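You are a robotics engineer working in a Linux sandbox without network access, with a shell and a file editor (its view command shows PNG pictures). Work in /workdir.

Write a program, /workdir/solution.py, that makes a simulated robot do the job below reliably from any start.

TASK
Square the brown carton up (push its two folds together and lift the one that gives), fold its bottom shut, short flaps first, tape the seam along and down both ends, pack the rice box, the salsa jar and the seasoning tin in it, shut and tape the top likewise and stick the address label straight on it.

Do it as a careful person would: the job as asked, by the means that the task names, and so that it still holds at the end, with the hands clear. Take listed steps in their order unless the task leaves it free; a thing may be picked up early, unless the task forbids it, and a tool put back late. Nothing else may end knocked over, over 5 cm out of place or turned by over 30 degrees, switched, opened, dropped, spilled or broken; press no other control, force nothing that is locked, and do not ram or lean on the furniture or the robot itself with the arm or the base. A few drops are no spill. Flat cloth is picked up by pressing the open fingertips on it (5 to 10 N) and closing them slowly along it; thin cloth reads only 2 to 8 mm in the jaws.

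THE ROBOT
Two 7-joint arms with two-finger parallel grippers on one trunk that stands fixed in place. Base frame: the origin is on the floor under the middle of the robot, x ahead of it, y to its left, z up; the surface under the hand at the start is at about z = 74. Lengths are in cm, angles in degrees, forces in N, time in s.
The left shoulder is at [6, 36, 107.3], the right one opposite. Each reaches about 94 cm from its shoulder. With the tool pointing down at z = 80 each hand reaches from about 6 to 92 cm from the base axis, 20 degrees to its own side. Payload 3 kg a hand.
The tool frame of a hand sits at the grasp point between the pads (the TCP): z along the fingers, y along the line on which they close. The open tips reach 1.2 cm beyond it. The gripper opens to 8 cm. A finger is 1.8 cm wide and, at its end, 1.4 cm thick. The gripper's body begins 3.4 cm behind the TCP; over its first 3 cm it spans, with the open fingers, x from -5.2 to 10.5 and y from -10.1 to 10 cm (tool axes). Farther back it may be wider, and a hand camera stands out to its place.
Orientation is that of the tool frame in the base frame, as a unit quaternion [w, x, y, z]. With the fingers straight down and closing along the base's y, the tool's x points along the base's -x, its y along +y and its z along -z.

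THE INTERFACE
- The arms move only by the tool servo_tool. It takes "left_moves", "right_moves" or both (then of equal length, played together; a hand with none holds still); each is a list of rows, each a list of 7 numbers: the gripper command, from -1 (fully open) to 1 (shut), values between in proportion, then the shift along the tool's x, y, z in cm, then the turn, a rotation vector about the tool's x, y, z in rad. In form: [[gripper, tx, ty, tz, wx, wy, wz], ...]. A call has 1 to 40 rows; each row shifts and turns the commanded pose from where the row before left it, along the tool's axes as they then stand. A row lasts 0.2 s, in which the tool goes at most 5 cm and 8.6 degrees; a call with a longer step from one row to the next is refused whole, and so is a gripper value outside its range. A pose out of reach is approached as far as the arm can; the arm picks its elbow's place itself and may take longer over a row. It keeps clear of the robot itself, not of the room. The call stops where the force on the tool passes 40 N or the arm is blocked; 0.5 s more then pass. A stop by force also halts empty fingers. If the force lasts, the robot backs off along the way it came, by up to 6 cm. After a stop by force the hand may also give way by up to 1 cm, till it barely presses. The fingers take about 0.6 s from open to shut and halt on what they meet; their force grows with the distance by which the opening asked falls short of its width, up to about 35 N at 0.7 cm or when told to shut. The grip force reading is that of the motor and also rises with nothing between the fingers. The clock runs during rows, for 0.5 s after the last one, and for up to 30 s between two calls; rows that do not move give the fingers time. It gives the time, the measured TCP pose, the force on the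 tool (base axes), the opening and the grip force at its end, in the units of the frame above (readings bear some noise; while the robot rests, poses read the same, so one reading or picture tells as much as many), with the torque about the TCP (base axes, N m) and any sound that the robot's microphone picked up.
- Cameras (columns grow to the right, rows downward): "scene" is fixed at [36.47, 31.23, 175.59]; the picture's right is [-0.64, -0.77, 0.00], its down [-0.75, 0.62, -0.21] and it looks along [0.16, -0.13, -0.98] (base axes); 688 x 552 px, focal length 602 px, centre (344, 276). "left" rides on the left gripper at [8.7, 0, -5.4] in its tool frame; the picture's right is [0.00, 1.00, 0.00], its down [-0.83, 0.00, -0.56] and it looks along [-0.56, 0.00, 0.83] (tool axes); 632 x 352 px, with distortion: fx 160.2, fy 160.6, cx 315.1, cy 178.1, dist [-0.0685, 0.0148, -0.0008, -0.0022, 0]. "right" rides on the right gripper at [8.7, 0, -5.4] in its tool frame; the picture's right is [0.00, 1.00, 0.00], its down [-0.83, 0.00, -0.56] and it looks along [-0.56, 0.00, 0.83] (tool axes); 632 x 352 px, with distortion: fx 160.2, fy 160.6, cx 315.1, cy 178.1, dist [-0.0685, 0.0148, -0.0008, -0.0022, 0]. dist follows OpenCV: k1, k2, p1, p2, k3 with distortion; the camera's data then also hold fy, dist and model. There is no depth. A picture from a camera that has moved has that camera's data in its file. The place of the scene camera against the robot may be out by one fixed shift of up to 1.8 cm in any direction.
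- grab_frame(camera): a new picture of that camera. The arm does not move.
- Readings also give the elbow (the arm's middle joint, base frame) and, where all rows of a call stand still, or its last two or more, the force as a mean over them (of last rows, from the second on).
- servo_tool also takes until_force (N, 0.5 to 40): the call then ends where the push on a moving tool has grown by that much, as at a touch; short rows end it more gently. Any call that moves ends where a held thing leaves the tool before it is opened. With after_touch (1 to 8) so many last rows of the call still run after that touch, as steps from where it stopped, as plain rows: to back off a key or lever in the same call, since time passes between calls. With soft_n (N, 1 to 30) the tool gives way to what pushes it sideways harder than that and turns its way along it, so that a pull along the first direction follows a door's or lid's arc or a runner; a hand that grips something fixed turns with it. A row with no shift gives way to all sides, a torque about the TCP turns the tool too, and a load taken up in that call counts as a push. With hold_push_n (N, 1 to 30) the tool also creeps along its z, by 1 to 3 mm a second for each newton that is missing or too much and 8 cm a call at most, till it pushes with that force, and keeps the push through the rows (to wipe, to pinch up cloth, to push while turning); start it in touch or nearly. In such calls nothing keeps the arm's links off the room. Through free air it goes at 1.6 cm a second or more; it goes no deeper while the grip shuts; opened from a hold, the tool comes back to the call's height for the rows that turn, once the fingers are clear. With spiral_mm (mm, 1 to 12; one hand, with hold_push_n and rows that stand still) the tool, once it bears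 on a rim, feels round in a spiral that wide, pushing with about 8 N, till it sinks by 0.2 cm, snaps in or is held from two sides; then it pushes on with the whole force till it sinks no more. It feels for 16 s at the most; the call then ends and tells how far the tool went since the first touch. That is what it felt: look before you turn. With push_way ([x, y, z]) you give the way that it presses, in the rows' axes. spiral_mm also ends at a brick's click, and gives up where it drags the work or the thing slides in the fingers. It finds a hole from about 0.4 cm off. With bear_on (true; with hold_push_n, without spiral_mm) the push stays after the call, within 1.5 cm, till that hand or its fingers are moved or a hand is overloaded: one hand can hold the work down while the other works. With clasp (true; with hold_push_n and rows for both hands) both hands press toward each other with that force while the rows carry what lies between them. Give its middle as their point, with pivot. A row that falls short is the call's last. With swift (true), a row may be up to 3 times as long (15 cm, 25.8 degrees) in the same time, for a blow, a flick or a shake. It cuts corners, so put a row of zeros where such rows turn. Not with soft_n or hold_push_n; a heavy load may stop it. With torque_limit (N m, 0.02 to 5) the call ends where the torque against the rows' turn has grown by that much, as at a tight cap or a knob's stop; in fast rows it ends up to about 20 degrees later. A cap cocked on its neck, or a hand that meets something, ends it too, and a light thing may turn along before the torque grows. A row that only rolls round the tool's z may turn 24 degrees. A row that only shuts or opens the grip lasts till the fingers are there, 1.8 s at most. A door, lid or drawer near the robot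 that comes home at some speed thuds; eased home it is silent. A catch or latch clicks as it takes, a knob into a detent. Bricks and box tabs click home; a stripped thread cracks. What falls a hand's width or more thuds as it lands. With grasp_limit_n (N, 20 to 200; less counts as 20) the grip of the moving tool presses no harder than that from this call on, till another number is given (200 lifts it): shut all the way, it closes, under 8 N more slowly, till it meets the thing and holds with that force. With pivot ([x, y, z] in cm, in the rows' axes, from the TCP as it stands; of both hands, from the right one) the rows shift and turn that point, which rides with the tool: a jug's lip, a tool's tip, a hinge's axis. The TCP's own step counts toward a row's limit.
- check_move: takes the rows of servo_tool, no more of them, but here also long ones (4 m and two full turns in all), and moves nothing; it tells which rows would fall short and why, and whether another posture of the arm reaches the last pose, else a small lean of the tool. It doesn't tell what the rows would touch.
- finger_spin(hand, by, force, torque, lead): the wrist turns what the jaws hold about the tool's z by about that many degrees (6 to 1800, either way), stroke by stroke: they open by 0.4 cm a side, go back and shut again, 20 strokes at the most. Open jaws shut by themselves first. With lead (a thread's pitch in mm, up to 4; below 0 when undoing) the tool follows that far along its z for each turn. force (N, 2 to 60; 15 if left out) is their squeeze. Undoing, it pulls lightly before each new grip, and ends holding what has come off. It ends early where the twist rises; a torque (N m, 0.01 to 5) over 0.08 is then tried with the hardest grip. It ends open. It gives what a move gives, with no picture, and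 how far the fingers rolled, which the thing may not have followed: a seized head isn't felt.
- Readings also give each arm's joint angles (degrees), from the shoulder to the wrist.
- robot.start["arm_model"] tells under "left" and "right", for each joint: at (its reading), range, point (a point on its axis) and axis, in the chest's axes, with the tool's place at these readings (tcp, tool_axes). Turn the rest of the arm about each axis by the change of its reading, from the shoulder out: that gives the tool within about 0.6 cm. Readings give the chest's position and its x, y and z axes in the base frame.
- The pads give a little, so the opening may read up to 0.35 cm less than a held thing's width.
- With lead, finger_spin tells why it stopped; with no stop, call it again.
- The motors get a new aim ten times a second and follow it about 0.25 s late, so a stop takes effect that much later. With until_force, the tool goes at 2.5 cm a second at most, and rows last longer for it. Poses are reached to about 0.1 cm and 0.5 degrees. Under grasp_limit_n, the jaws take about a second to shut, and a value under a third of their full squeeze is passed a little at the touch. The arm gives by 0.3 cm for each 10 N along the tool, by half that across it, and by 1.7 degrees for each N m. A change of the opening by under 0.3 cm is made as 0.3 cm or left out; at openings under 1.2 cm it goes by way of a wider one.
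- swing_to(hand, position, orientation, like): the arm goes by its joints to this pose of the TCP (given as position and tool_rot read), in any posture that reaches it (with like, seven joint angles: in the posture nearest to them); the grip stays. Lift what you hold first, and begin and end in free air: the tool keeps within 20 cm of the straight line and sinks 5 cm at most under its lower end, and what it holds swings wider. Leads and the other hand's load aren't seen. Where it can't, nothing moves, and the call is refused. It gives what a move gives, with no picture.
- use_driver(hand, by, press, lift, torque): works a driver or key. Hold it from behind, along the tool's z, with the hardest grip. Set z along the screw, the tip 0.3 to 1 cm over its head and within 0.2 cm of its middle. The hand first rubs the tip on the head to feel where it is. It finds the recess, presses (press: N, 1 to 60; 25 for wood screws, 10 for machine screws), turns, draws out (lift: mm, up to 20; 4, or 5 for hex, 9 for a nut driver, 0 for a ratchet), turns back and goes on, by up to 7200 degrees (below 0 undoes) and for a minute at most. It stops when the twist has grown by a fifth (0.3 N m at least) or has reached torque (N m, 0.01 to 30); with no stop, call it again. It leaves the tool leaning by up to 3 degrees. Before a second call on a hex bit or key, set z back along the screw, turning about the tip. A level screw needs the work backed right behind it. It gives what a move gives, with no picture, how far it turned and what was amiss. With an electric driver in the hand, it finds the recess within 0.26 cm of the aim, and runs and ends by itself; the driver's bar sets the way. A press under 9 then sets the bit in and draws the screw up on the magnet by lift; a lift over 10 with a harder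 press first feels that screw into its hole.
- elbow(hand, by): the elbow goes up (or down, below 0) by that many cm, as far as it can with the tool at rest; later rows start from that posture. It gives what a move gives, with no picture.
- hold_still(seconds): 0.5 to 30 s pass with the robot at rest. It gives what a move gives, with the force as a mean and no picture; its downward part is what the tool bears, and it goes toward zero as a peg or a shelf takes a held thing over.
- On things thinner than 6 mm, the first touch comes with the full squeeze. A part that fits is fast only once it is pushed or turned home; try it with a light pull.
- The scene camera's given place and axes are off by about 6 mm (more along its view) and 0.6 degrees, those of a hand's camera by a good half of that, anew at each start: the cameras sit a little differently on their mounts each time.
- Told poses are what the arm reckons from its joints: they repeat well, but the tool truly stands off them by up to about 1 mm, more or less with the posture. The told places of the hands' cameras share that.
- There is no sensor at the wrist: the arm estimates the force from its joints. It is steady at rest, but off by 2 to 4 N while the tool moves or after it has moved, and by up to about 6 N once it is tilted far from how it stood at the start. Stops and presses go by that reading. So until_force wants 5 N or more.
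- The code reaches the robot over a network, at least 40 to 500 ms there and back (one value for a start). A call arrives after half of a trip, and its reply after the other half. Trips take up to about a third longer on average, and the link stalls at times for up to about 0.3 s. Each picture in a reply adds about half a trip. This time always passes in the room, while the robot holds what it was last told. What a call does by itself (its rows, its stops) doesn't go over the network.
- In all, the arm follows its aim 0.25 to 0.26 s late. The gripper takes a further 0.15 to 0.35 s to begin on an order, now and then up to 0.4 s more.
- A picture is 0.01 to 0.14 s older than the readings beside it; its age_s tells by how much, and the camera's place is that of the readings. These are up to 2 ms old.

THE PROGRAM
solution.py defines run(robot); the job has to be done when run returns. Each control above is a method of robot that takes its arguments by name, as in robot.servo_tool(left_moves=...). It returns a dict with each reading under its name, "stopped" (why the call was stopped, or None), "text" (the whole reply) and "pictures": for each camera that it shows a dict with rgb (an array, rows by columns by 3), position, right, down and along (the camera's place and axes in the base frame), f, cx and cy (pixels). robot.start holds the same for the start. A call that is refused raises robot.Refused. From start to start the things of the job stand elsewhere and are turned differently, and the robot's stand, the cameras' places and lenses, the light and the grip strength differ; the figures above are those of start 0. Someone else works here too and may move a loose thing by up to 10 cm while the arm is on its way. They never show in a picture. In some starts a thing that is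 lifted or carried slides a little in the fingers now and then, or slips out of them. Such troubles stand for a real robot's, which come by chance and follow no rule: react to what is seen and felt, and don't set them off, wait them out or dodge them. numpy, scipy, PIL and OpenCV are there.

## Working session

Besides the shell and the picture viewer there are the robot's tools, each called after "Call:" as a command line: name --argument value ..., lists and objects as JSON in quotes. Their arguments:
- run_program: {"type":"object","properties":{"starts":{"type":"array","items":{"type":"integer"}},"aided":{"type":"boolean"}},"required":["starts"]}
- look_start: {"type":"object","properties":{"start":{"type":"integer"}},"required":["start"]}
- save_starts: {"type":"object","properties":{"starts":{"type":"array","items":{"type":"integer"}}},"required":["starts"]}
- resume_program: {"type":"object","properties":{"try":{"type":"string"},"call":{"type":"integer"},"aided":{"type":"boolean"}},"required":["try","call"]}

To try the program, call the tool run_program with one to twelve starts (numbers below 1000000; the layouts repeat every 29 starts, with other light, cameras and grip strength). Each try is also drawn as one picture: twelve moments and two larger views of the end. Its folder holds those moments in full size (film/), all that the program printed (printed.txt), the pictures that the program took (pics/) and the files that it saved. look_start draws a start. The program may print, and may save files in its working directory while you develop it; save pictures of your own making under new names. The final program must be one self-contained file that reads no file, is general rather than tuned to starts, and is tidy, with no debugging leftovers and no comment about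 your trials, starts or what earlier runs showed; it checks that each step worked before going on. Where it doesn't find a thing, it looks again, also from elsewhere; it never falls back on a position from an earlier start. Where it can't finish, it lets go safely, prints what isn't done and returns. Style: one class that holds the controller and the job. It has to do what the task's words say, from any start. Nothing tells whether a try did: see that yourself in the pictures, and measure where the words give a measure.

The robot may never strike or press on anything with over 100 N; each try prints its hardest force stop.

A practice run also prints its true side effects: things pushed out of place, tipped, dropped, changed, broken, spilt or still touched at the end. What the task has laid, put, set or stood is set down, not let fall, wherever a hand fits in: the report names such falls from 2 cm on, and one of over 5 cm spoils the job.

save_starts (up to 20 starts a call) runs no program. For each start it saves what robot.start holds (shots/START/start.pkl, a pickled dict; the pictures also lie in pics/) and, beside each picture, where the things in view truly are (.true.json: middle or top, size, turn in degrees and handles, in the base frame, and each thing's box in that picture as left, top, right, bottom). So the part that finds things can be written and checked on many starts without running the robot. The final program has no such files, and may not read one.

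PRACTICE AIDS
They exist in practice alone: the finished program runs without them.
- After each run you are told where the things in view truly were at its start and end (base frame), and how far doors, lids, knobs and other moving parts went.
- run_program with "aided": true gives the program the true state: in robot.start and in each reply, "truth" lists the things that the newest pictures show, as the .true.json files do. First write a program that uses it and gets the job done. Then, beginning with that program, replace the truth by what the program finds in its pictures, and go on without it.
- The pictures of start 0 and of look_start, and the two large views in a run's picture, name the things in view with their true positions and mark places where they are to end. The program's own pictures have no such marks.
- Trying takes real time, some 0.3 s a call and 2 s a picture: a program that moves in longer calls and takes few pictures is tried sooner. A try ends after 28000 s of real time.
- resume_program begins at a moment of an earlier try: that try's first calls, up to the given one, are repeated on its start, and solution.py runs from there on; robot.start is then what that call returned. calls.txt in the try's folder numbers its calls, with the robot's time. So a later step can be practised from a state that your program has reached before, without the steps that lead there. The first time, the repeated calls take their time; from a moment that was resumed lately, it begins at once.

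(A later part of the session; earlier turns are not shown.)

Call:
run_program --starts '[2001,2002,2003,2004,2005,2006,2007,2008,2009,2010,2011,2012]'

```text
start 2001: the program ran to its end; ended at 897 s after 518 calls; force stops 0; side effects: none; picture: runs/096_start2001/film.png
truly, at the start (base frame, cm): rice box middle [39.5, 56.7, 77.6], turned 18.0 degrees; brown carton inside top [42.0, 24.0, 82.3], turned -90.0 degrees; salsa jar middle [36.0, -9.8, 77.5], turned -90.0 degrees; seasoning tin middle [43.1, 47.5, 77.7], turned 86.0 degrees; address label middle [57.0, 53.0, 81.5], turned -90.0 degrees; brown carton back wall middle [46.5, 8.0, 75.1], turned to 178.0 degrees (shut 90.0, open 0.0); brown carton back top flap middle [55.6, 8.0, 75.1], turned to 0.0 degrees (shut 90.0, open 0.0); brown carton back bottom flap middle [37.4, 8.0, 75.1], turned to 0.0 degrees (shut 90.0, open 0.0); brown carton front top flap middle [55.6, 24.0, 74.2], turned to 0.0 degrees (shut 90.0, open 0.0); brown carton left wall middle [46.5, 27.5, 74.8], turned to 2.0 degrees (shut 90.0, open 0.0); label feeder middle [59.6, 53.0, 77.7], turned -90.0 degrees; brown carton front bottom flap middle [37.4, 24.0, 74.2], turned to 0.0 degrees (shut 90.0, open 0.0); brown carton left top flap middle [55.2, 27.5, 74.8], turned to 0.0 degrees (shut 90.0, open 0.0); brown carton left bottom flap middle [37.8, 27.5, 74.8], turned to 0.0 degrees (shut 90.0, open 0.0); red tape gun middle [50.4, -18.1, 76.9], turned 10.0 degrees
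truly, at the end (base frame, cm): brown carton middle [46.8, 23.7, 79.2], turned 17.0 degrees; address label middle [48.5, 19.8, 84.5], turned -72.0 degrees; brown carton front top flap middle [48.0, 19.8, 84.3], turned to 90.0 degrees (shut 90.0, open 0.0); brown carton back top flap middle [51.0, 12.2, 84.3], turned to 89.7 degrees (shut 90.0, open 0.0); brown carton left top flap middle [42.2, 13.9, 83.9], turned to 89.7 degrees (shut 90.0, open 0.0); brown carton back wall middle [52.2, 8.3, 79.2], turned to 92.3 degrees (shut 90.0, open 0.0); brown carton right top flap middle [56.8, 18.1, 83.9], turned to 89.7 degrees (shut 90.0, open 0.0); red tape gun middle [50.5, -18.1, 76.9], turned 11.0 degrees; brown carton left wall middle [38.3, 12.5, 79.2], turned to 87.7 degrees (shut 90.0, open 0.0); label feeder middle [59.6, 53.0, 77.7], turned -90.0 degrees
truly, parts that move: brown carton back wall turns from 90 (shut) to 0 (open) degrees: 178 at the start, 45 to 178 on the way, 92.3 at the end; brown carton back top flap turns from 90 (shut) to 0 (open) degrees: 0 at the start, -41.7 to 90.3 on the way, 89.7 at the end; brown carton back bottom flap turns from 90 (shut) to 0 (open) degrees: 0 at the start, 0 to 90.3 on the way, 90 at the end; brown carton front top flap turns from 90 (shut) to 0 (open) degrees: 0 at the start, -42.4 to 90.2 on the way, 90 at the end; brown carton left wall turns from 90 (shut) to 0 (open) degrees: 2 at the start, 2 to 135 on the way, 87.7 at the end; brown carton front bottom flap turns from 90 (shut) to 0 (open) degrees: 0 at the start, 0 to 90.3 on the way, 90 at the end; brown carton left top flap turns from 90 (shut) to 0 (open) degrees: 0 at the start, -83.4 to 93.2 on the way, 89.7 at the end; brown carton left bottom flap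 turns from 90 (shut) to 0 (open) degrees: 0 at the start, 0 to 160.9 on the way, 89.7 at the end

start 2002: the program ran to its end; ended at 1146 s after 600 calls; force stops 0; side effects: none; picture: runs/096_start2002/film.png
truly, at the start (base frame, cm): rice box middle [46.8, 48.4, 77.6], turned 131.0 degrees; brown carton inside top [41.6, 17.4, 82.3], turned -10.0 degrees; salsa jar middle [30.0, 1.6, 77.5], turned -140.0 degrees; seasoning tin middle [38.2, 55.1, 77.7], turned -91.0 degrees; address label middle [61.8, 52.5, 81.5], turned -94.0 degrees; brown carton back bottom flap middle [56.5, 10.0, 75.1], turned to 0.0 degrees (shut 90.0, open 0.0); brown carton front bottom flap middle [40.8, 12.8, 74.2], turned to 0.0 degrees (shut 90.0, open 0.0); brown carton left bottom flap middle [37.4, 13.8, 74.8], turned to 0.0 degrees (shut 90.0, open 0.0); brown carton back wall middle [58.1, 19.0, 75.1], turned to 178.0 degrees (shut 90.0, open 0.0); label feeder middle [64.4, 52.3, 77.7], turned -94.0 degrees; brown carton left top flap middle [40.4, 31.0, 74.8], turned to 0.0 degrees (shut 90.0, open 0.0); brown carton left wall middle [38.9, 22.4, 74.8], turned to 2.0 degrees (shut 90.0, open 0.0); brown carton front top flap middle [43.9, 30.8, 74.2], turned to 0.0 degrees (shut 90.0, open 0.0); red tape gun middle [54.2, -10.9, 76.9], turned 21.0 degrees; brown carton back top flap middle [59.7, 28.0, 75.1], turned to 0.0 degrees (shut 90.0, open 0.0); leaflet middle [83.3, 19.7, 87.3], turned -93.0 degrees
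truly, at the end (base frame, cm): brown carton middle [54.3, 17.5, 79.2], turned 12.0 degrees; address label middle [55.2, 12.9, 84.5], turned -80.0 degrees; brown carton front top flap middle [55.1, 13.5, 84.3], turned to 89.9 degrees (shut 90.0, open 0.0); brown carton back top flap middle [57.4, 5.6, 84.3], turned to 89.6 degrees (shut 90.0, open 0.0); brown carton left top flap middle [48.8, 8.2, 83.9], turned to 89.7 degrees (shut 90.0, open 0.0); brown carton right top flap middle [63.8, 11.0, 83.9], turned to 89.7 degrees (shut 90.0, open 0.0); red tape gun middle [54.3, -10.8, 76.9], turned 22.0 degrees; brown carton back wall middle [58.2, 1.6, 79.2], turned to 92.3 degrees (shut 90.0, open 0.0); brown carton left wall middle [44.8, 7.2, 79.2], turned to 87.7 degrees (shut 90.0, open 0.0); brown carton right wall middle [67.7, 11.9, 79.2], turned to 87.7 degrees (shut 90.0, open 0.0); label feeder middle [64.4, 52.3, 77.7], turned -94.0 degrees; leaflet middle [83.4, 19.6, 87.3], turned -93.0 degrees
truly, parts that move: brown carton back bottom flap turns from 90 (shut) to 0 (open) degrees: 0 at the start, 0 to 90.3 on the way, 90 at the end; brown carton front bottom flap turns from 90 (shut) to 0 (open) degrees: 0 at the start, 0 to 90.3 on the way, 90 at the end; brown carton left bottom flap turns from 90 (shut) to 0 (open) degrees: 0 at the start, 0 to 163.1 on the way, 89.7 at the end; brown carton back wall turns from 90 (shut) to 0 (open) degrees: 178 at the start, 45 to 178 on the way, 92.3 at the end; brown carton left top flap turns from 90 (shut) to 0 (open) degrees: 0 at the start, -82.7 to 94.1 on the way, 89.7 at the end; brown carton left wall turns from 90 (shut) to 0 (open) degrees: 2 at the start, 2 to 135 on the way, 87.7 at the end; brown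 carton front top flap turns from 90 (shut) to 0 (open) degrees: 0 at the start, -42 to 90.2 on the way, 89.9 at the end; brown carton back top flap turns from 90 (shut) to 0 (open) degrees: 0 at the start, -42 to 90.3 on the way, 89.6 at the end

start 2003: the program ran to its end; ended at 934 s after 538 calls; force stops 0; side effects: none; picture: runs/096_start2003/film.png
truly, at the start (base frame, cm): brown carton middle [66.5, 18.8, 74.2], turned -80.0 degrees; rice box middle [58.7, 42.4, 77.6], turned 132.0 degrees; brown carton inside top [62.1, 18.0, 82.3], turned -80.0 degrees; salsa jar middle [55.0, -15.5, 77.5], turned -105.0 degrees; seasoning tin middle [74.2, 39.7, 77.7], turned 30.0 degrees; address label middle [75.3, 52.1, 81.5], turned -96.0 degrees; brown carton back bottom flap middle [60.4, 1.5, 75.1], turned to 0.0 degrees (shut 90.0, open 0.0); brown carton back wall middle [69.3, 3.1, 75.1], turned to 178.0 degrees (shut 90.0, open 0.0); brown carton front bottom flap middle [57.5, 17.2, 74.2], turned to 0.0 degrees (shut 90.0, open 0.0); brown carton left bottom flap middle [57.3, 20.7, 74.8], turned to 0.0 degrees (shut 90.0, open 0.0); brown carton back top flap middle [78.3, 4.7, 75.1], turned to 0.0 degrees (shut 90.0, open 0.0); label feeder middle [77.9, 51.8, 77.7], turned -96.0 degrees; brown carton left wall middle [65.9, 22.3, 74.8], turned to 2.0 degrees (shut 90.0, open 0.0)
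truly, at the end (base frame, cm): brown carton middle [58.1, 21.4, 79.2], turned 7.0 degrees; address label middle [59.2, 17.3, 84.5], turned -82.0 degrees; brown carton front top flap middle [58.7, 17.4, 84.3], turned to 90.0 degrees (shut 90.0, open 0.0); brown carton back top flap middle [60.0, 9.3, 84.3], turned to 89.7 degrees (shut 90.0, open 0.0); brown carton left top flap middle [51.8, 12.4, 83.9], turned to 89.7 degrees (shut 90.0, open 0.0); brown carton right top flap middle [66.9, 14.3, 83.9], turned to 89.7 degrees (shut 90.0, open 0.0); brown carton back wall middle [60.5, 5.2, 79.2], turned to 91.0 degrees (shut 90.0, open 0.0); brown carton left wall middle [47.7, 11.8, 79.2], turned to 89.0 degrees (shut 90.0, open 0.0); brown carton right wall middle [70.9, 14.8, 79.2], turned to 89.0 degrees (shut 90.0, open 0.0)
truly, parts that move: brown carton back bottom flap turns from 90 (shut) to 0 (open) degrees: 0 at the start, 0 to 90.3 on the way, 90 at the end; brown carton back wall turns from 90 (shut) to 0 (open) degrees: 178 at the start, 45 to 178 on the way, 91 at the end; brown carton front bottom flap turns from 90 (shut) to 0 (open) degrees: 0 at the start, 0 to 90.3 on the way, 90 at the end; brown carton left bottom flap turns from 90 (shut) to 0 (open) degrees: 0 at the start, 0 to 161.2 on the way, 89.7 at the end; brown carton back top flap turns from 90 (shut) to 0 (open) degrees: 0 at the start, -42 to 90.1 on the way, 89.7 at the end; brown carton left wall turns from 90 (shut) to 0 (open) degrees: 2 at the start, 2 to 135 on the way, 89 at the end; brown carton left top flap turns from 90 (shut) to 0 (open) degrees: 0 at the start, -82.5 to 93.2 on the way, 89.7 at the end; brown carton front top flap turns from 90 (shut) to 0 (open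) degrees: 0 at the start, -42.2 to 90.1 on the way, 90 at the end

start 2004: the program ran to its end; ended at 1130 s after 666 calls; force stops 0; side effects: none; picture: runs/096_start2004/film.png
truly, at the start (base frame, cm): rice box middle [68.6, 59.7, 77.6], turned 41.0 degrees; brown carton inside top [67.0, 24.0, 82.3], turned -90.0 degrees; salsa jar middle [61.0, -9.8, 77.5], turned -90.0 degrees; seasoning tin middle [59.7, 42.1, 77.7], turned -154.0 degrees; address label middle [82.0, 53.0, 81.5], turned -90.0 degrees; brown carton left bottom flap middle [62.8, 27.5, 74.8], turned to 0.0 degrees (shut 90.0, open 0.0); brown carton back bottom flap middle [62.4, 8.0, 75.1], turned to 0.0 degrees (shut 90.0, open 0.0); brown carton right bottom flap middle [62.8, 4.5, 74.5], turned to -0.0 degrees (shut 90.0, open 0.0); tortilla warmer middle [13.5, 73.5, 77.0], turned 0.0 degrees
truly, at the end (base frame, cm): brown carton middle [64.5, 12.4, 79.2], turned 1.0 degrees; address label middle [64.3, 8.2, 84.5], turned -90.0 degrees; brown carton front top flap middle [64.5, 8.3, 84.3], turned to 90.1 degrees (shut 90.0, open 0.0); brown carton back top flap middle [65.2, 0.1, 84.3], turned to 89.9 degrees (shut 90.0, open 0.0); brown carton left top flap middle [57.3, 4.2, 83.9], turned to 89.8 degrees (shut 90.0, open 0.0); brown carton back wall middle [65.3, -4.0, 79.2], turned to 92.3 degrees (shut 90.0, open 0.0); brown carton right top flap middle [72.5, 4.1, 83.9], turned to 89.8 degrees (shut 90.0, open 0.0); brown carton left wall middle [53.2, 4.0, 79.2], turned to 87.7 degrees (shut 90.0, open 0.0); red tape gun middle [75.4, -18.2, 76.9], turned 11.0 degrees; brown carton right wall middle [76.6, 4.3, 79.2], turned to 87.7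 degrees (shut 90.0, open 0.0)
truly, parts that move: brown carton left bottom flap turns from 90 (shut) to 0 (open) degrees: 0 at the start, 0 to 162.3 on the way, 89.7 at the end; brown carton back bottom flap turns from 90 (shut) to 0 (open) degrees: 0 at the start, 0 to 90.3 on the way, 90 at the end; brown carton right bottom flap turns from 90 (shut) to 0 (open) degrees: -0 at the start, -0 to 163.1 on the way, 89.7 at the end; brown carton front bottom flap turns from 90 (shut) to 0 (open) degrees: 0 at the start, 0 to 90.3 on the way, 90 at the end; brown carton left wall turns from 90 (shut) to 0 (open) degrees: 2 at the start, 2 to 135 on the way, 87.7 at the end; brown carton left top flap turns from 90 (shut) to 0 (open) degrees: 0 at the start, -83.5 to 92.3 on the way, 89.8 at the end; brown carton front top flap turns from 90 (shut) to 0 (open) degrees: 0 at the start, -42 to 90.3 on the way, 90.1 at the end; brown carton back wall turns from 90 (shut) to 0 (open) degrees: 178 at the start, 45 to 178 on the way, 92.3 at the end

start 2005: the program ran to its end; ended at 1088 s after 535 calls; force stops 0; side effects: none; picture: runs/096_start2005/film.png
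truly, at the start (base frame, cm): brown carton middle [48.9, 13.7, 74.2], turned -10.0 degrees; rice box middle [50.9, 49.7, 77.6], turned 53.0 degrees; brown carton inside top [48.2, 9.3, 82.3], turned -10.0 degrees; salsa jar middle [46.5, -7.9, 77.5], turned -104.0 degrees; seasoning tin middle [47.1, 34.1, 77.7], turned -30.0 degrees; address label middle [66.6, 43.4, 81.5], turned -64.0 degrees; brown carton front bottom flap middle [47.4, 4.7, 74.2], turned to 0.0 degrees (shut 90.0, open 0.0); brown carton back bottom flap middle [63.2, 2.0, 75.1], turned to 0.0 degrees (shut 90.0, open 0.0); brown carton left bottom flap middle [44.0, 5.6, 74.8], turned to 0.0 degrees (shut 90.0, open 0.0); brown carton back wall middle [64.7, 11.0, 75.1], turned to 178.0 degrees (shut 90.0, open 0.0); brown carton left wall middle [45.5, 14.2, 74.8], turned to 2.0 degrees (shut 90.0, open 0.0); label feeder middle [68.9, 44.6, 77.7], turned -64.0 degrees; red tape gun middle [56.2, -27.2, 76.9], turned -3.0 degrees; brown carton left top flap middle [46.9, 22.9, 74.8], turned to 0.0 degrees (shut 90.0, open 0.0); brown carton front top flap middle [50.5, 22.7, 74.2], turned to 0.0 degrees (shut 90.0, open 0.0); brown carton back top flap middle [66.2, 20.0, 75.1], turned to 0.0 degrees (shut 90.0, open 0.0)
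truly, at the end (base frame, cm): brown carton middle [48.9, 21.3, 79.2], turned 17.0 degrees; address label middle [51.1, 17.4, 84.5], turned -73.0 degrees; brown carton front top flap middle [50.0, 17.4, 84.3], turned to 90.0 degrees (shut 90.0, open 0.0); brown carton back top flap middle [53.0, 9.7, 84.3], turned to 89.5 degrees (shut 90.0, open 0.0); brown carton left top flap middle [44.2, 11.5, 83.9], turned to 89.7 degrees (shut 90.0, open 0.0); brown carton right top flap middle [58.8, 15.6, 83.9], turned to 89.7 degrees (shut 90.0, open 0.0); brown carton back wall middle [54.1, 5.8, 79.2], turned to 92.3 degrees (shut 90.0, open 0.0); brown carton left wall middle [40.3, 10.2, 79.2], turned to 87.7 degrees (shut 90.0, open 0.0); brown carton right wall middle [62.7, 16.9, 79.2], turned to 87.7 degrees (shut 90.0, open 0.0); red tape gun middle [56.4, -27.2, 76.9], turned -3.0 degrees; label feeder middle [69.0, 44.6, 77.7], turned -63.0 degrees
truly, parts that move: brown carton front bottom flap turns from 90 (shut) to 0 (open) degrees: 0 at the start, 0 to 90.3 on the way, 90 at the end; brown carton back bottom flap turns from 90 (shut) to 0 (open) degrees: 0 at the start, 0 to 90.3 on the way, 90 at the end; brown carton left bottom flap turns from 90 (shut) to 0 (open) degrees: 0 at the start, 0 to 159.6 on the way, 89.7 at the end; brown carton back wall turns from 90 (shut) to 0 (open) degrees: 178 at the start, 45 to 178 on the way, 92.3 at the end; brown carton left wall turns from 90 (shut) to 0 (open) degrees: 2 at the start, 2 to 135 on the way, 87.7 at the end; brown carton left top flap turns from 90 (shut) to 0 (open) degrees: 0 at the start, -82.8 to 93 on the way, 89.7 at the end; brown carton front top flap turns from 90 (shut) to 0 (open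) degrees: 0 at the start, -42.3 to 90 on the way, 90 at the end; brown carton back top flap turns from 90 (shut) to 0 (open) degrees: 0 at the start, -42.4 to 90 on the way, 89.5 at the end

start 2006: the program ran to its end; ended at 908 s after 534 calls; force stops 0; side effects: none; picture: runs/096_start2006/film.png
truly, at the start (base frame, cm): rice box middle [50.6, 33.9, 77.6], turned 177.0 degrees; brown carton inside top [52.0, 19.0, 82.3], turned -90.0 degrees; salsa jar middle [46.0, -14.8, 77.5], turned -90.0 degrees; seasoning tin middle [59.0, 56.3, 77.7], turned -115.0 degrees; address label middle [67.0, 48.0, 81.5], turned -90.0 degrees; label feeder middle [69.6, 48.0, 77.7], turned -90.0 degrees; brown carton back top flap middle [65.6, 3.0, 75.1], turned to 0.0 degrees (shut 90.0, open 0.0); brown carton back wall middle [56.5, 3.0, 75.1], turned to 178.0 degrees (shut 90.0, open 0.0); brown carton back bottom flap middle [47.4, 3.0, 75.1], turned to 0.0 degrees (shut 90.0, open 0.0); brown carton left bottom flap middle [47.8, 22.5, 74.8], turned to 0.0 degrees (shut 90.0, open 0.0); red tape gun middle [60.4, -23.1, 76.9], turned 10.0 degrees; brown carton left wall middle [56.5, 22.5, 74.8], turned to 2.0 degrees (shut 90.0, open 0.0); brown carton front top flap middle [65.6, 19.0, 74.2], turned to 0.0 degrees (shut 90.0, open 0.0); brown carton left top flap middle [65.2, 22.5, 74.8], turned to 0.0 degrees (shut 90.0, open 0.0); brown carton front bottom flap middle [47.4, 19.0, 74.2], turned to 0.0 degrees (shut 90.0, open 0.0)
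truly, at the end (base frame, cm): brown carton middle [53.7, 19.6, 79.2], turned 11.0 degrees; address label middle [55.5, 15.5, 84.5], turned -79.0 degrees; brown carton front top flap middle [54.5, 15.6, 84.3], turned to 90.0 degrees (shut 90.0, open 0.0); brown carton back top flap middle [56.6, 7.6, 84.3], turned to 89.6 degrees (shut 90.0, open 0.0); brown carton left top flap middle [48.0, 10.3, 83.9], turned to 89.7 degrees (shut 90.0, open 0.0); brown carton right top flap middle [63.1, 12.8, 83.9], turned to 89.7 degrees (shut 90.0, open 0.0); brown carton back wall middle [57.3, 3.6, 79.2], turned to 92.3 degrees (shut 90.0, open 0.0); red tape gun middle [60.4, -22.9, 76.9], turned 10.0 degrees; brown carton left wall middle [44.0, 9.4, 79.2], turned to 87.7 degrees (shut 90.0, open 0.0); brown carton right wall middle [67.0, 13.7, 79.2], turned to 87.7 degrees (shut 90.0, open 0.0); label feeder middle [69.6, 48.0, 77.7], turned -90.0 degrees
truly, parts that move: brown carton back top flap turns from 90 (shut) to 0 (open) degrees: 0 at the start, -42.3 to 90 on the way, 89.6 at the end; brown carton back wall turns from 90 (shut) to 0 (open) degrees: 178 at the start, 45 to 178 on the way, 92.3 at the end; brown carton back bottom flap turns from 90 (shut) to 0 (open) degrees: 0 at the start, 0 to 90.3 on the way, 90 at the end; brown carton left bottom flap turns from 90 (shut) to 0 (open) degrees: 0 at the start, 0 to 162.6 on the way, 89.7 at the end; brown carton left wall turns from 90 (shut) to 0 (open) degrees: 2 at the start, 2 to 135 on the way, 87.7 at the end; brown carton front top flap turns from 90 (shut) to 0 (open) degrees: 0 at the start, -43.1 to 90 on the way, 90 at the end; brown carton left top flap turns from 90 (shut) to 0 (open) degrees: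 0 at the start, -82.9 to 94.5 on the way, 89.7 at the end; brown carton front bottom flap turns from 90 (shut) to 0 (open) degrees: 0 at the start, 0 to 90.3 on the way, 90 at the end

start 2007: the program ran to its end; ended at 1351 s after 744 calls; force stops 1, the hardest at 40 N; side effects: none; picture: runs/096_start2007/film.png
truly, at the start (base frame, cm): rice box middle [53.7, 42.7, 77.6], turned 86.0 degrees; brown carton inside top [51.9, 13.5, 82.3], turned -11.0 degrees; salsa jar middle [46.1, -12.8, 77.5], turned 97.0 degrees; seasoning tin middle [44.2, 38.9, 77.7], turned -83.0 degrees; address label middle [76.4, 46.3, 81.5], turned -74.0 degrees; brown carton left bottom flap middle [47.6, 10.0, 74.8], turned to 0.0 degrees (shut 90.0, open 0.0); brown carton front bottom flap middle [50.9, 9.0, 74.2], turned to 0.0 degrees (shut 90.0, open 0.0); brown carton left top flap middle [51.1, 27.2, 74.8], turned to 0.0 degrees (shut 90.0, open 0.0); brown carton left wall middle [49.3, 18.6, 74.8], turned to 2.0 degrees (shut 90.0, open 0.0); brown carton front top flap middle [54.6, 26.9, 74.2], turned to 0.0 degrees (shut 90.0, open 0.0); brown carton back bottom flap middle [66.6, 5.8, 75.1], turned to 0.0 degrees (shut 90.0, open 0.0); red tape gun middle [68.1, -21.1, 76.9], turned 2.0 degrees
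truly, at the end (base frame, cm): brown carton middle [53.9, 18.0, 79.2], turned 10.0 degrees; address label middle [55.6, 14.0, 84.5], turned -80.0 degrees; brown carton front top flap middle [54.6, 14.0, 84.3], turned to 90.0 degrees (shut 90.0, open 0.0); brown carton back top flap middle [56.7, 6.0, 84.3], turned to 89.7 degrees (shut 90.0, open 0.0); brown carton left top flap middle [48.1, 8.8, 83.9], turned to 89.7 degrees (shut 90.0, open 0.0); brown carton back wall middle [57.4, 2.0, 79.2], turned to 92.3 degrees (shut 90.0, open 0.0); brown carton right top flap middle [63.2, 11.2, 83.9], turned to 89.7 degrees (shut 90.0, open 0.0); brown carton left wall middle [44.1, 8.0, 79.2], turned to 87.7 degrees (shut 90.0, open 0.0); red tape gun middle [68.2, -21.1, 76.9], turned 2.0 degrees; brown carton right wall middle [67.1, 12.1, 79.2], turned to 87.7 degrees (shut 90.0, open 0.0)
truly, parts that move: brown carton left bottom flap turns from 90 (shut) to 0 (open) degrees: 0 at the start, 0 to 160.9 on the way, 89.7 at the end; brown carton front bottom flap turns from 90 (shut) to 0 (open) degrees: 0 at the start, 0 to 90.3 on the way, 90 at the end; brown carton left top flap turns from 90 (shut) to 0 (open) degrees: 0 at the start, -82.1 to 90.7 on the way, 89.7 at the end; brown carton left wall turns from 90 (shut) to 0 (open) degrees: 2 at the start, 2 to 135 on the way, 87.7 at the end; brown carton front top flap turns from 90 (shut) to 0 (open) degrees: 0 at the start, -42 to 90.1 on the way, 90 at the end; brown carton back bottom flap turns from 90 (shut) to 0 (open) degrees: 0 at the start, 0 to 90.3 on the way, 90 at the end; brown carton back top flap turns from 90 (shut) to 0 (open) degrees: 0 at the start, -41.1 to 90.1 on the way, 89.7 at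 the end; brown carton back wall turns from 90 (shut) to 0 (open) degrees: 178 at the start, 45 to 178 on the way, 92.3 at the end

start 2008: the program ran to its end; ended at 1085 s after 543 calls; force stops 0; side effects: none; picture: runs/096_start2008/film.png
truly, at the start (base frame, cm): rice box middle [68.1, 54.5, 77.6], turned 81.0 degrees; brown carton inside top [62.0, 19.0, 82.3], turned -90.0 degrees; salsa jar middle [56.0, -14.8, 77.5], turned -90.0 degrees; seasoning tin middle [56.6, 44.3, 77.7], turned -105.0 degrees; address label middle [77.0, 48.0, 81.5], turned -90.0 degrees; brown carton back bottom flap middle [57.4, 3.0, 75.1], turned to 0.0 degrees (shut 90.0, open 0.0); brown carton left bottom flap middle [57.8, 22.5, 74.8], turned to 0.0 degrees (shut 90.0, open 0.0); brown carton back wall middle [66.5, 3.0, 75.1], turned to 178.0 degrees (shut 90.0, open 0.0); brown carton front bottom flap middle [57.4, 19.0, 74.2], turned to 0.0 degrees (shut 90.0, open 0.0)
truly, at the end (base frame, cm): brown carton middle [60.9, 21.8, 79.2], turned 3.0 degrees; address label middle [61.1, 17.6, 84.5], turned -87.0 degrees; brown carton front top flap middle [61.1, 17.7, 84.3], turned to 90.0 degrees (shut 90.0, open 0.0); brown carton left top flap middle [54.1, 13.3, 83.9], turned to 89.7 degrees (shut 90.0, open 0.0); brown carton back top flap middle [62.2, 9.5, 84.3], turned to 89.6 degrees (shut 90.0, open 0.0); brown carton right top flap middle [69.3, 14.0, 83.9], turned to 89.7 degrees (shut 90.0, open 0.0); brown carton back wall middle [62.5, 5.5, 79.2], turned to 92.3 degrees (shut 90.0, open 0.0); brown carton left wall middle [50.0, 12.9, 79.2], turned to 87.7 degrees (shut 90.0, open 0.0); brown carton right wall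 middle [73.4, 14.3, 79.2], turned to 87.7 degrees (shut 90.0, open 0.0); red tape gun middle [70.4, -23.0, 76.9], turned 11.0 degrees; label feeder middle [79.6, 48.0, 77.7], turned -90.0 degrees
truly, parts that move: brown carton back bottom flap turns from 90 (shut) to 0 (open) degrees: 0 at the start, 0 to 90.3 on the way, 90 at the end; brown carton left bottom flap turns from 90 (shut) to 0 (open) degrees: 0 at the start, 0 to 160.9 on the way, 89.7 at the end; brown carton back wall turns from 90 (shut) to 0 (open) degrees: 178 at the start, 45 to 178 on the way, 92.3 at the end; brown carton front bottom flap turns from 90 (shut) to 0 (open) degrees: 0 at the start, 0 to 90.3 on the way, 90 at the end; brown carton left wall turns from 90 (shut) to 0 (open) degrees: 2 at the start, 2 to 135 on the way, 87.7 at the end; brown carton left top flap turns from 90 (shut) to 0 (open) degrees: 0 at the start, -83 to 93.6 on the way, 89.7 at the end; brown carton front top flap turns from 90 (shut) to 0 (open) degrees: 0 at the start, -43.3 to 90 on the way, 90 at the end; brown carton back top flap turns from 90 (shut) to 0 (open) degrees: 0 at the start, -42.1 to 90 on the way, 89.6 at the end

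start 2009: the program ran to its end; ended at 943 s after 558 calls; force stops 0; side effects: none; picture: runs/096_start2009/film.png
truly, at the start (base frame, cm): brown carton middle [42.3, 20.3, 74.2], turned -90.0 degrees; rice box middle [41.4, 48.5, 77.6], turned 5.0 degrees; brown carton inside top [37.9, 20.3, 82.3], turned -90.0 degrees; salsa jar middle [33.6, -11.2, 77.5], turned -99.0 degrees; seasoning tin middle [45.8, 39.8, 77.7], turned -180.0 degrees; address label middle [56.9, 44.9, 81.5], turned -72.0 degrees; brown carton back top flap middle [51.6, 4.4, 75.1], turned to 0.0 degrees (shut 90.0, open 0.0); brown carton back wall middle [42.4, 4.3, 75.1], turned to 178.0 degrees (shut 90.0, open 0.0); red tape gun middle [52.3, -13.9, 76.9], turned 7.0 degrees; brown carton back bottom flap middle [33.3, 4.2, 75.1], turned to 0.0 degrees (shut 90.0, open 0.0); brown carton front top flap middle [51.5, 20.4, 74.2], turned to 0.0 degrees (shut 90.0, open 0.0); brown carton left top flap middle [51.0, 23.9, 74.8], turned to 0.0 degrees (shut 90.0, open 0.0); brown carton left wall middle [42.3, 23.8, 74.8], turned to 2.0 degrees (shut 90.0, open 0.0); label feeder middle [59.4, 45.8, 77.7], turned -72.0 degrees; brown carton front bottom flap middle [33.2, 20.2, 74.2], turned to 0.0 degrees (shut 90.0, open 0.0); brown carton left bottom flap middle [33.6, 23.7, 74.8], turned to 0.0 degrees (shut 90.0, open 0.0)
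truly, at the end (base frame, cm): brown carton middle [47.0, 23.7, 79.2], turned 15.0 degrees; address label middle [49.3, 19.8, 84.5], turned -74.0 degrees; brown carton front top flap middle [48.1, 19.7, 84.3], turned to 90.0 degrees (shut 90.0, open 0.0); brown carton back top flap middle [50.8, 12.0, 84.3], turned to 89.6 degrees (shut 90.0, open 0.0); brown carton left top flap middle [42.1, 14.0, 83.9], turned to 89.7 degrees (shut 90.0, open 0.0); brown carton back wall middle [51.9, 8.1, 79.2], turned to 92.3 degrees (shut 90.0, open 0.0); brown carton right top flap middle [56.8, 17.7, 83.9], turned to 89.7 degrees (shut 90.0, open 0.0); red tape gun middle [52.2, -13.8, 76.9], turned 9.0 degrees; brown carton left wall middle [38.2, 12.7, 79.2], turned to 87.7 degrees (shut 90.0, open 0.0); label feeder middle [59.4, 45.8, 77.7], turned -72.0 degrees; leaflet middle [80.6, 9.5, 87.3], turned -88.0 degrees
truly, parts that move: brown carton back top flap turns from 90 (shut) to 0 (open) degrees: 0 at the start, -42.7 to 90 on the way, 89.6 at the end; brown carton back wall turns from 90 (shut) to 0 (open) degrees: 178 at the start, 45 to 178 on the way, 92.3 at the end; brown carton back bottom flap turns from 90 (shut) to 0 (open) degrees: 0 at the start, 0 to 90.3 on the way, 90 at the end; brown carton front top flap turns from 90 (shut) to 0 (open) degrees: 0 at the start, -42.2 to 90 on the way, 90 at the end; brown carton left top flap turns from 90 (shut) to 0 (open) degrees: 0 at the start, -82.4 to 92.7 on the way, 89.7 at the end; brown carton left wall turns from 90 (shut) to 0 (open) degrees: 2 at the start, 2 to 135 on the way, 87.7 at the end; brown carton front bottom flap turns from 90 (shut) to 0 (open) degrees: 0 at the start, 0 to 90.3 on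 the way, 90 at the end; brown carton left bottom flap turns from 90 (shut) to 0 (open) degrees: 0 at the start, 0 to 162.3 on the way, 89.7 at the end

start 2010: the program ran to its end; ended at 877 s after 525 calls; force stops 0; side effects: none; picture: runs/096_start2010/film.png
truly, at the start (base frame, cm): rice box middle [46.5, 50.6, 77.6], turned -14.0 degrees; brown carton inside top [42.5, 20.1, 82.3], turned -96.0 degrees; salsa jar middle [36.3, -13.8, 77.5], turned -67.0 degrees; seasoning tin middle [50.5, 38.5, 77.7], turned 91.0 degrees; address label middle [63.8, 37.6, 81.5], turned -102.0 degrees; brown carton back wall middle [45.2, 3.8, 75.1], turned to 178.0 degrees (shut 90.0, open 0.0); brown carton back top flap middle [54.2, 2.8, 75.1], turned to 0.0 degrees (shut 90.0, open 0.0); brown carton back bottom flap middle [36.1, 4.7, 75.1], turned to 0.0 degrees (shut 90.0, open 0.0); brown carton front top flap middle [56.0, 18.7, 74.2], turned to 0.0 degrees (shut 90.0, open 0.0); brown carton left wall middle [47.3, 23.1, 74.8], turned to 2.0 degrees (shut 90.0, open 0.0); brown carton left top flap middle [56.0, 22.2, 74.8], turned to 0.0 degrees (shut 90.0, open 0.0); brown carton front bottom flap middle [37.8, 20.6, 74.2], turned to 0.0 degrees (shut 90.0, open 0.0); brown carton left bottom flap middle [38.6, 24.1, 74.8], turned to 0.0 degrees (shut 90.0, open 0.0); red tape gun middle [58.0, -19.3, 76.9], turned 15.0 degrees; leaflet middle [87.0, 6.8, 87.3], turned -93.0 degrees; label feeder middle [66.4, 37.1, 77.7], turned -102.0 degrees
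truly, at the end (base frame, cm): brown carton middle [47.1, 25.5, 79.2], turned 16.0 degrees; address label middle [48.3, 21.4, 84.5], turned -75.0 degrees; brown carton front top flap middle [48.2, 21.6, 84.3], turned to 90.1 degrees (shut 90.0, open 0.0); brown carton back top flap middle [51.0, 13.8, 84.3], turned to 89.8 degrees (shut 90.0, open 0.0); brown carton left top flap middle [42.2, 15.8, 83.9], turned to 89.8 degrees (shut 90.0, open 0.0); brown carton back wall middle [52.1, 9.9, 79.2], turned to 92.3 degrees (shut 90.0, open 0.0); brown carton right top flap middle [57.0, 19.6, 83.9], turned to 89.8 degrees (shut 90.0, open 0.0); brown carton left wall middle [38.4, 14.6, 79.2], turned to 87.7 degrees (shut 90.0, open 0.0); red tape gun middle [57.9, -18.9, 76.9], turned 16.0 degrees; brown carton right wall middle [60.9, 20.9, 79.2], turned to 87.7 degrees (shut 90.0, open 0.0); label feeder middle [66.4, 37.0, 77.7], turned -102.0 degrees
truly, parts that move: brown carton back wall turns from 90 (shut) to 0 (open) degrees: 178 at the start, 45 to 178 on the way, 92.3 at the end; brown carton back top flap turns from 90 (shut) to 0 (open) degrees: 0 at the start, -42.2 to 90.3 on the way, 89.8 at the end; brown carton back bottom flap turns from 90 (shut) to 0 (open) degrees: 0 at the start, 0 to 90.3 on the way, 90 at the end; brown carton front top flap turns from 90 (shut) to 0 (open) degrees: 0 at the start, -43.1 to 90.2 on the way, 90.1 at the end; brown carton left wall turns from 90 (shut) to 0 (open) degrees: 2 at the start, 2 to 135 on the way, 87.7 at the end; brown carton left top flap turns from 90 (shut) to 0 (open) degrees: 0 at the start, -83.1 to 92.8 on the way, 89.8 at the end; brown carton front bottom flap turns from 90 (shut)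 to 0 (open) degrees: 0 at the start, 0 to 90.3 on the way, 90 at the end; brown carton left bottom flap turns from 90 (shut) to 0 (open) degrees: 0 at the start, 0 to 161 on the way, 89.7 at the end

start 2011: the program ran to its end; ended at 1216 s after 610 calls; force stops 0; side effects: seasoning tin was let fall 3 cm into its place; picture: runs/096_start2011/film.png
truly, at the start (base frame, cm): rice box middle [52.1, 49.5, 77.6], turned 105.0 degrees; brown carton inside top [39.8, 28.6, 82.3], turned -97.0 degrees; salsa jar middle [34.5, -4.3, 77.5], turned -113.0 degrees; seasoning tin middle [42.8, 56.9, 77.7], turned 124.0 degrees; address label middle [57.2, 57.5, 81.5], turned -61.0 degrees; brown carton back wall middle [42.4, 12.2, 75.1], turned to 178.0 degrees (shut 90.0, open 0.0); brown carton back bottom flap middle [33.3, 13.3, 75.1], turned to 0.0 degrees (shut 90.0, open 0.0); brown carton back top flap middle [51.4, 11.1, 75.1], turned to 0.0 degrees (shut 90.0, open 0.0); brown carton left bottom flap middle [36.0, 32.6, 74.8], turned to 0.0 degrees (shut 90.0, open 0.0); brown carton left wall middle [44.6, 31.6, 74.8], turned to 2.0 degrees (shut 90.0, open 0.0); brown carton front bottom flap middle [35.2, 29.2, 74.2], turned to 0.0 degrees (shut 90.0, open 0.0); label feeder middle [59.5, 58.7, 77.7], turned -61.0 degrees; red tape gun middle [57.5, -10.6, 76.9], turned -9.0 degrees; brown carton left top flap middle [53.3, 30.5, 74.8], turned to 0.0 degrees (shut 90.0, open 0.0); brown carton front top flap middle [53.3, 27.0, 74.2], turned to 0.0 degrees (shut 90.0, open 0.0)
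truly, at the end (base frame, cm): brown carton middle [46.2, 24.6, 79.2], turned 20.0 degrees; address label middle [48.3, 20.4, 84.5], turned -69.0 degrees; brown carton front top flap middle [47.6, 20.8, 84.3], turned to 90.0 degrees (shut 90.0, open 0.0); brown carton back top flap middle [51.1, 13.3, 84.3], turned to 89.7 degrees (shut 90.0, open 0.0); brown carton left top flap middle [42.2, 14.6, 83.9], turned to 89.7 degrees (shut 90.0, open 0.0); brown carton right top flap middle [56.6, 19.5, 83.9], turned to 89.7 degrees (shut 90.0, open 0.0); brown carton back wall middle [52.5, 9.5, 79.2], turned to 92.3 degrees (shut 90.0, open 0.0); red tape gun middle [57.8, -10.7, 76.9], turned -8.0 degrees; brown carton left wall middle [38.4, 13.0, 79.2], turned to 87.7 degrees (shut 90.0, open 0.0); brown carton right wall middle [60.3, 21.1, 79.2], turned to 87.7 degrees (shut 90.0, open 0.0); label feeder middle [59.5, 58.7, 77.7], turned -61.0 degrees
truly, parts that move: brown carton back wall turns from 90 (shut) to 0 (open) degrees: 178 at the start, 45 to 178 on the way, 92.3 at the end; brown carton back bottom flap turns from 90 (shut) to 0 (open) degrees: 0 at the start, 0 to 90.3 on the way, 90 at the end; brown carton back top flap turns from 90 (shut) to 0 (open) degrees: 0 at the start, -42 to 90.1 on the way, 89.7 at the end; brown carton left bottom flap turns from 90 (shut) to 0 (open) degrees: 0 at the start, 0 to 162 on the way, 89.7 at the end; brown carton left wall turns from 90 (shut) to 0 (open) degrees: 2 at the start, 2 to 135 on the way, 87.7 at the end; brown carton front bottom flap turns from 90 (shut) to 0 (open) degrees: 0 at the start, 0 to 90.3 on the way, 90 at the end; brown carton left top flap turns from 90 (shut) to 0 (open)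 degrees: 0 at the start, -83.3 to 92.5 on the way, 89.7 at the end; brown carton front top flap turns from 90 (shut) to 0 (open) degrees: 0 at the start, -43.6 to 90 on the way, 90 at the end

start 2012: the program ran to its end; ended at 863 s after 519 calls; force stops 0; side effects: none; picture: runs/096_start2012/film.png
truly, at the start (base frame, cm): rice box middle [44.7, 52.2, 77.6], turned 108.0 degrees; brown carton inside top [47.0, 19.0, 82.3], turned -90.0 degrees; salsa jar middle [41.0, -14.8, 77.5], turned -90.0 degrees; seasoning tin middle [37.6, 40.3, 77.7], turned 142.0 degrees; address label middle [62.0, 48.0, 81.5], turned -90.0 degrees; brown carton back bottom flap middle [42.4, 3.0, 75.1], turned to 0.0 degrees (shut 90.0, open 0.0); brown carton back wall middle [51.5, 3.0, 75.1], turned to 178.0 degrees (shut 90.0, open 0.0); brown carton front bottom flap middle [42.4, 19.0, 74.2], turned to 0.0 degrees (shut 90.0, open 0.0); brown carton left bottom flap middle [42.7, 22.5, 74.8], turned to 0.0 degrees (shut 90.0, open 0.0); brown carton back top flap middle [60.6, 3.0, 75.1], turned to 0.0 degrees (shut 90.0, open 0.0); brown carton left wall middle [51.5, 22.5, 74.8], turned to 2.0 degrees (shut 90.0, open 0.0); label feeder middle [64.6, 48.0, 77.7], turned -90.0 degrees; brown carton front top flap middle [60.6, 19.0, 74.2], turned to 0.0 degrees (shut 90.0, open 0.0); brown carton left top flap middle [60.2, 22.5, 74.8], turned to 0.0 degrees (shut 90.0, open 0.0); red tape gun middle [55.4, -23.1, 76.9], turned 10.0 degrees
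truly, at the end (base frame, cm): brown carton middle [53.6, 19.5, 79.2], turned 13.0 degrees; address label middle [55.3, 15.4, 84.5], turned -76.0 degrees; brown carton front top flap middle [54.5, 15.5, 84.3], turned to 90.1 degrees (shut 90.0, open 0.0); brown carton back top flap middle [56.9, 7.7, 84.3], turned to 90.0 degrees (shut 90.0, open 0.0); brown carton left top flap middle [48.2, 10.1, 83.9], turned to 89.8 degrees (shut 90.0, open 0.0); brown carton right top flap middle [63.2, 13.1, 83.9], turned to 89.9 degrees (shut 90.0, open 0.0); brown carton back wall middle [57.8, 3.7, 79.2], turned to 92.3 degrees (shut 90.0, open 0.0); red tape gun middle [55.6, -23.0, 76.9], turned 11.0 degrees; brown carton left wall middle [44.3, 9.0, 79.2], turned to 87.7 degrees (shut 90.0, open 0.0); brown carton right wall middle [67.1, 14.1, 79.2], turned to 87.7 degrees (shut 90.0, open 0.0); label feeder middle [64.6, 48.0, 77.7], turned -90.0 degrees
truly, parts that move: brown carton back bottom flap turns from 90 (shut) to 0 (open) degrees: 0 at the start, 0 to 90.3 on the way, 90 at the end; brown carton back wall turns from 90 (shut) to 0 (open) degrees: 178 at the start, 45 to 178 on the way, 92.3 at the end; brown carton front bottom flap turns from 90 (shut) to 0 (open) degrees: 0 at the start, 0 to 90.3 on the way, 90 at the end; brown carton left bottom flap turns from 90 (shut) to 0 (open) degrees: 0 at the start, 0 to 162.6 on the way, 89.7 at the end; brown carton back top flap turns from 90 (shut) to 0 (open) degrees: 0 at the start, -42.8 to 90.3 on the way, 90 at the end; brown carton left wall turns from 90 (shut) to 0 (open) degrees: 2 at the start, 2 to 135 on the way, 87.7 at the end; brown carton front top flap turns from 90 (shut) to 0 (open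) degrees: 0 at the start, -43.6 to 90.3 on the way, 90.1 at the end; brown carton left top flap turns from 90 (shut) to 0 (open) degrees: 0 at the start, -82.9 to 92.5 on the way, 89.8 at the end
```

```bash
cd /workdir; for d in runs/096_*; do echo "$d: $(cat $d/printed.txt | head -5)"; done; ls runs/096_start2001 runs/096_start2001/film; ls runs/096_start2001/pics | wc -l; ls dev
```

```text
runs/096_start2001: 
runs/096_start2002: 
runs/096_start2003: 
runs/096_start2004: 
runs/096_start2005: 
runs/096_start2006: 
runs/096_start2007: 
runs/096_start2008: 
runs/096_start2009: 
runs/096_start2010: 
runs/096_start2011: 
runs/096_start2012: 
runs/096_start2001:
calls.txt
film
film.png
pics
printed.txt
solution.py

runs/096_start2001/film:
00_0s.png
01_49s.png
02_75s.png
03_124s.png
04_155s.png
05_218s.png
06_274s.png
07_390s.png
08_485s.png
09_665s.png
10_778s.png
11_897s.png
124
__pycache__
base.py
build.py
data.py
diag.py
ed.py
ev.py
ex.py
f1.py
go.sh
iktest.py
kin.py
last.py
lay.py
lay2.py
lg
lint.py
map.py
mkset.py
mont.py
off.py
plan.py
py
see.py
shots.py
t_enter.py
t_fit.py
t_label.py
t_lid.py
t_map.py
t_packed.py
t_plan.py
t_search.py
t_survey.py
t_table.py
t_tape.py
t_tape2.py
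t_tape3.py
t_why.py
tl
vs.py
vset.py
vw.py
walls.py
x_dev.py
x_reach.py
x_survey.py
x_topple.py
x_topple2.py
```

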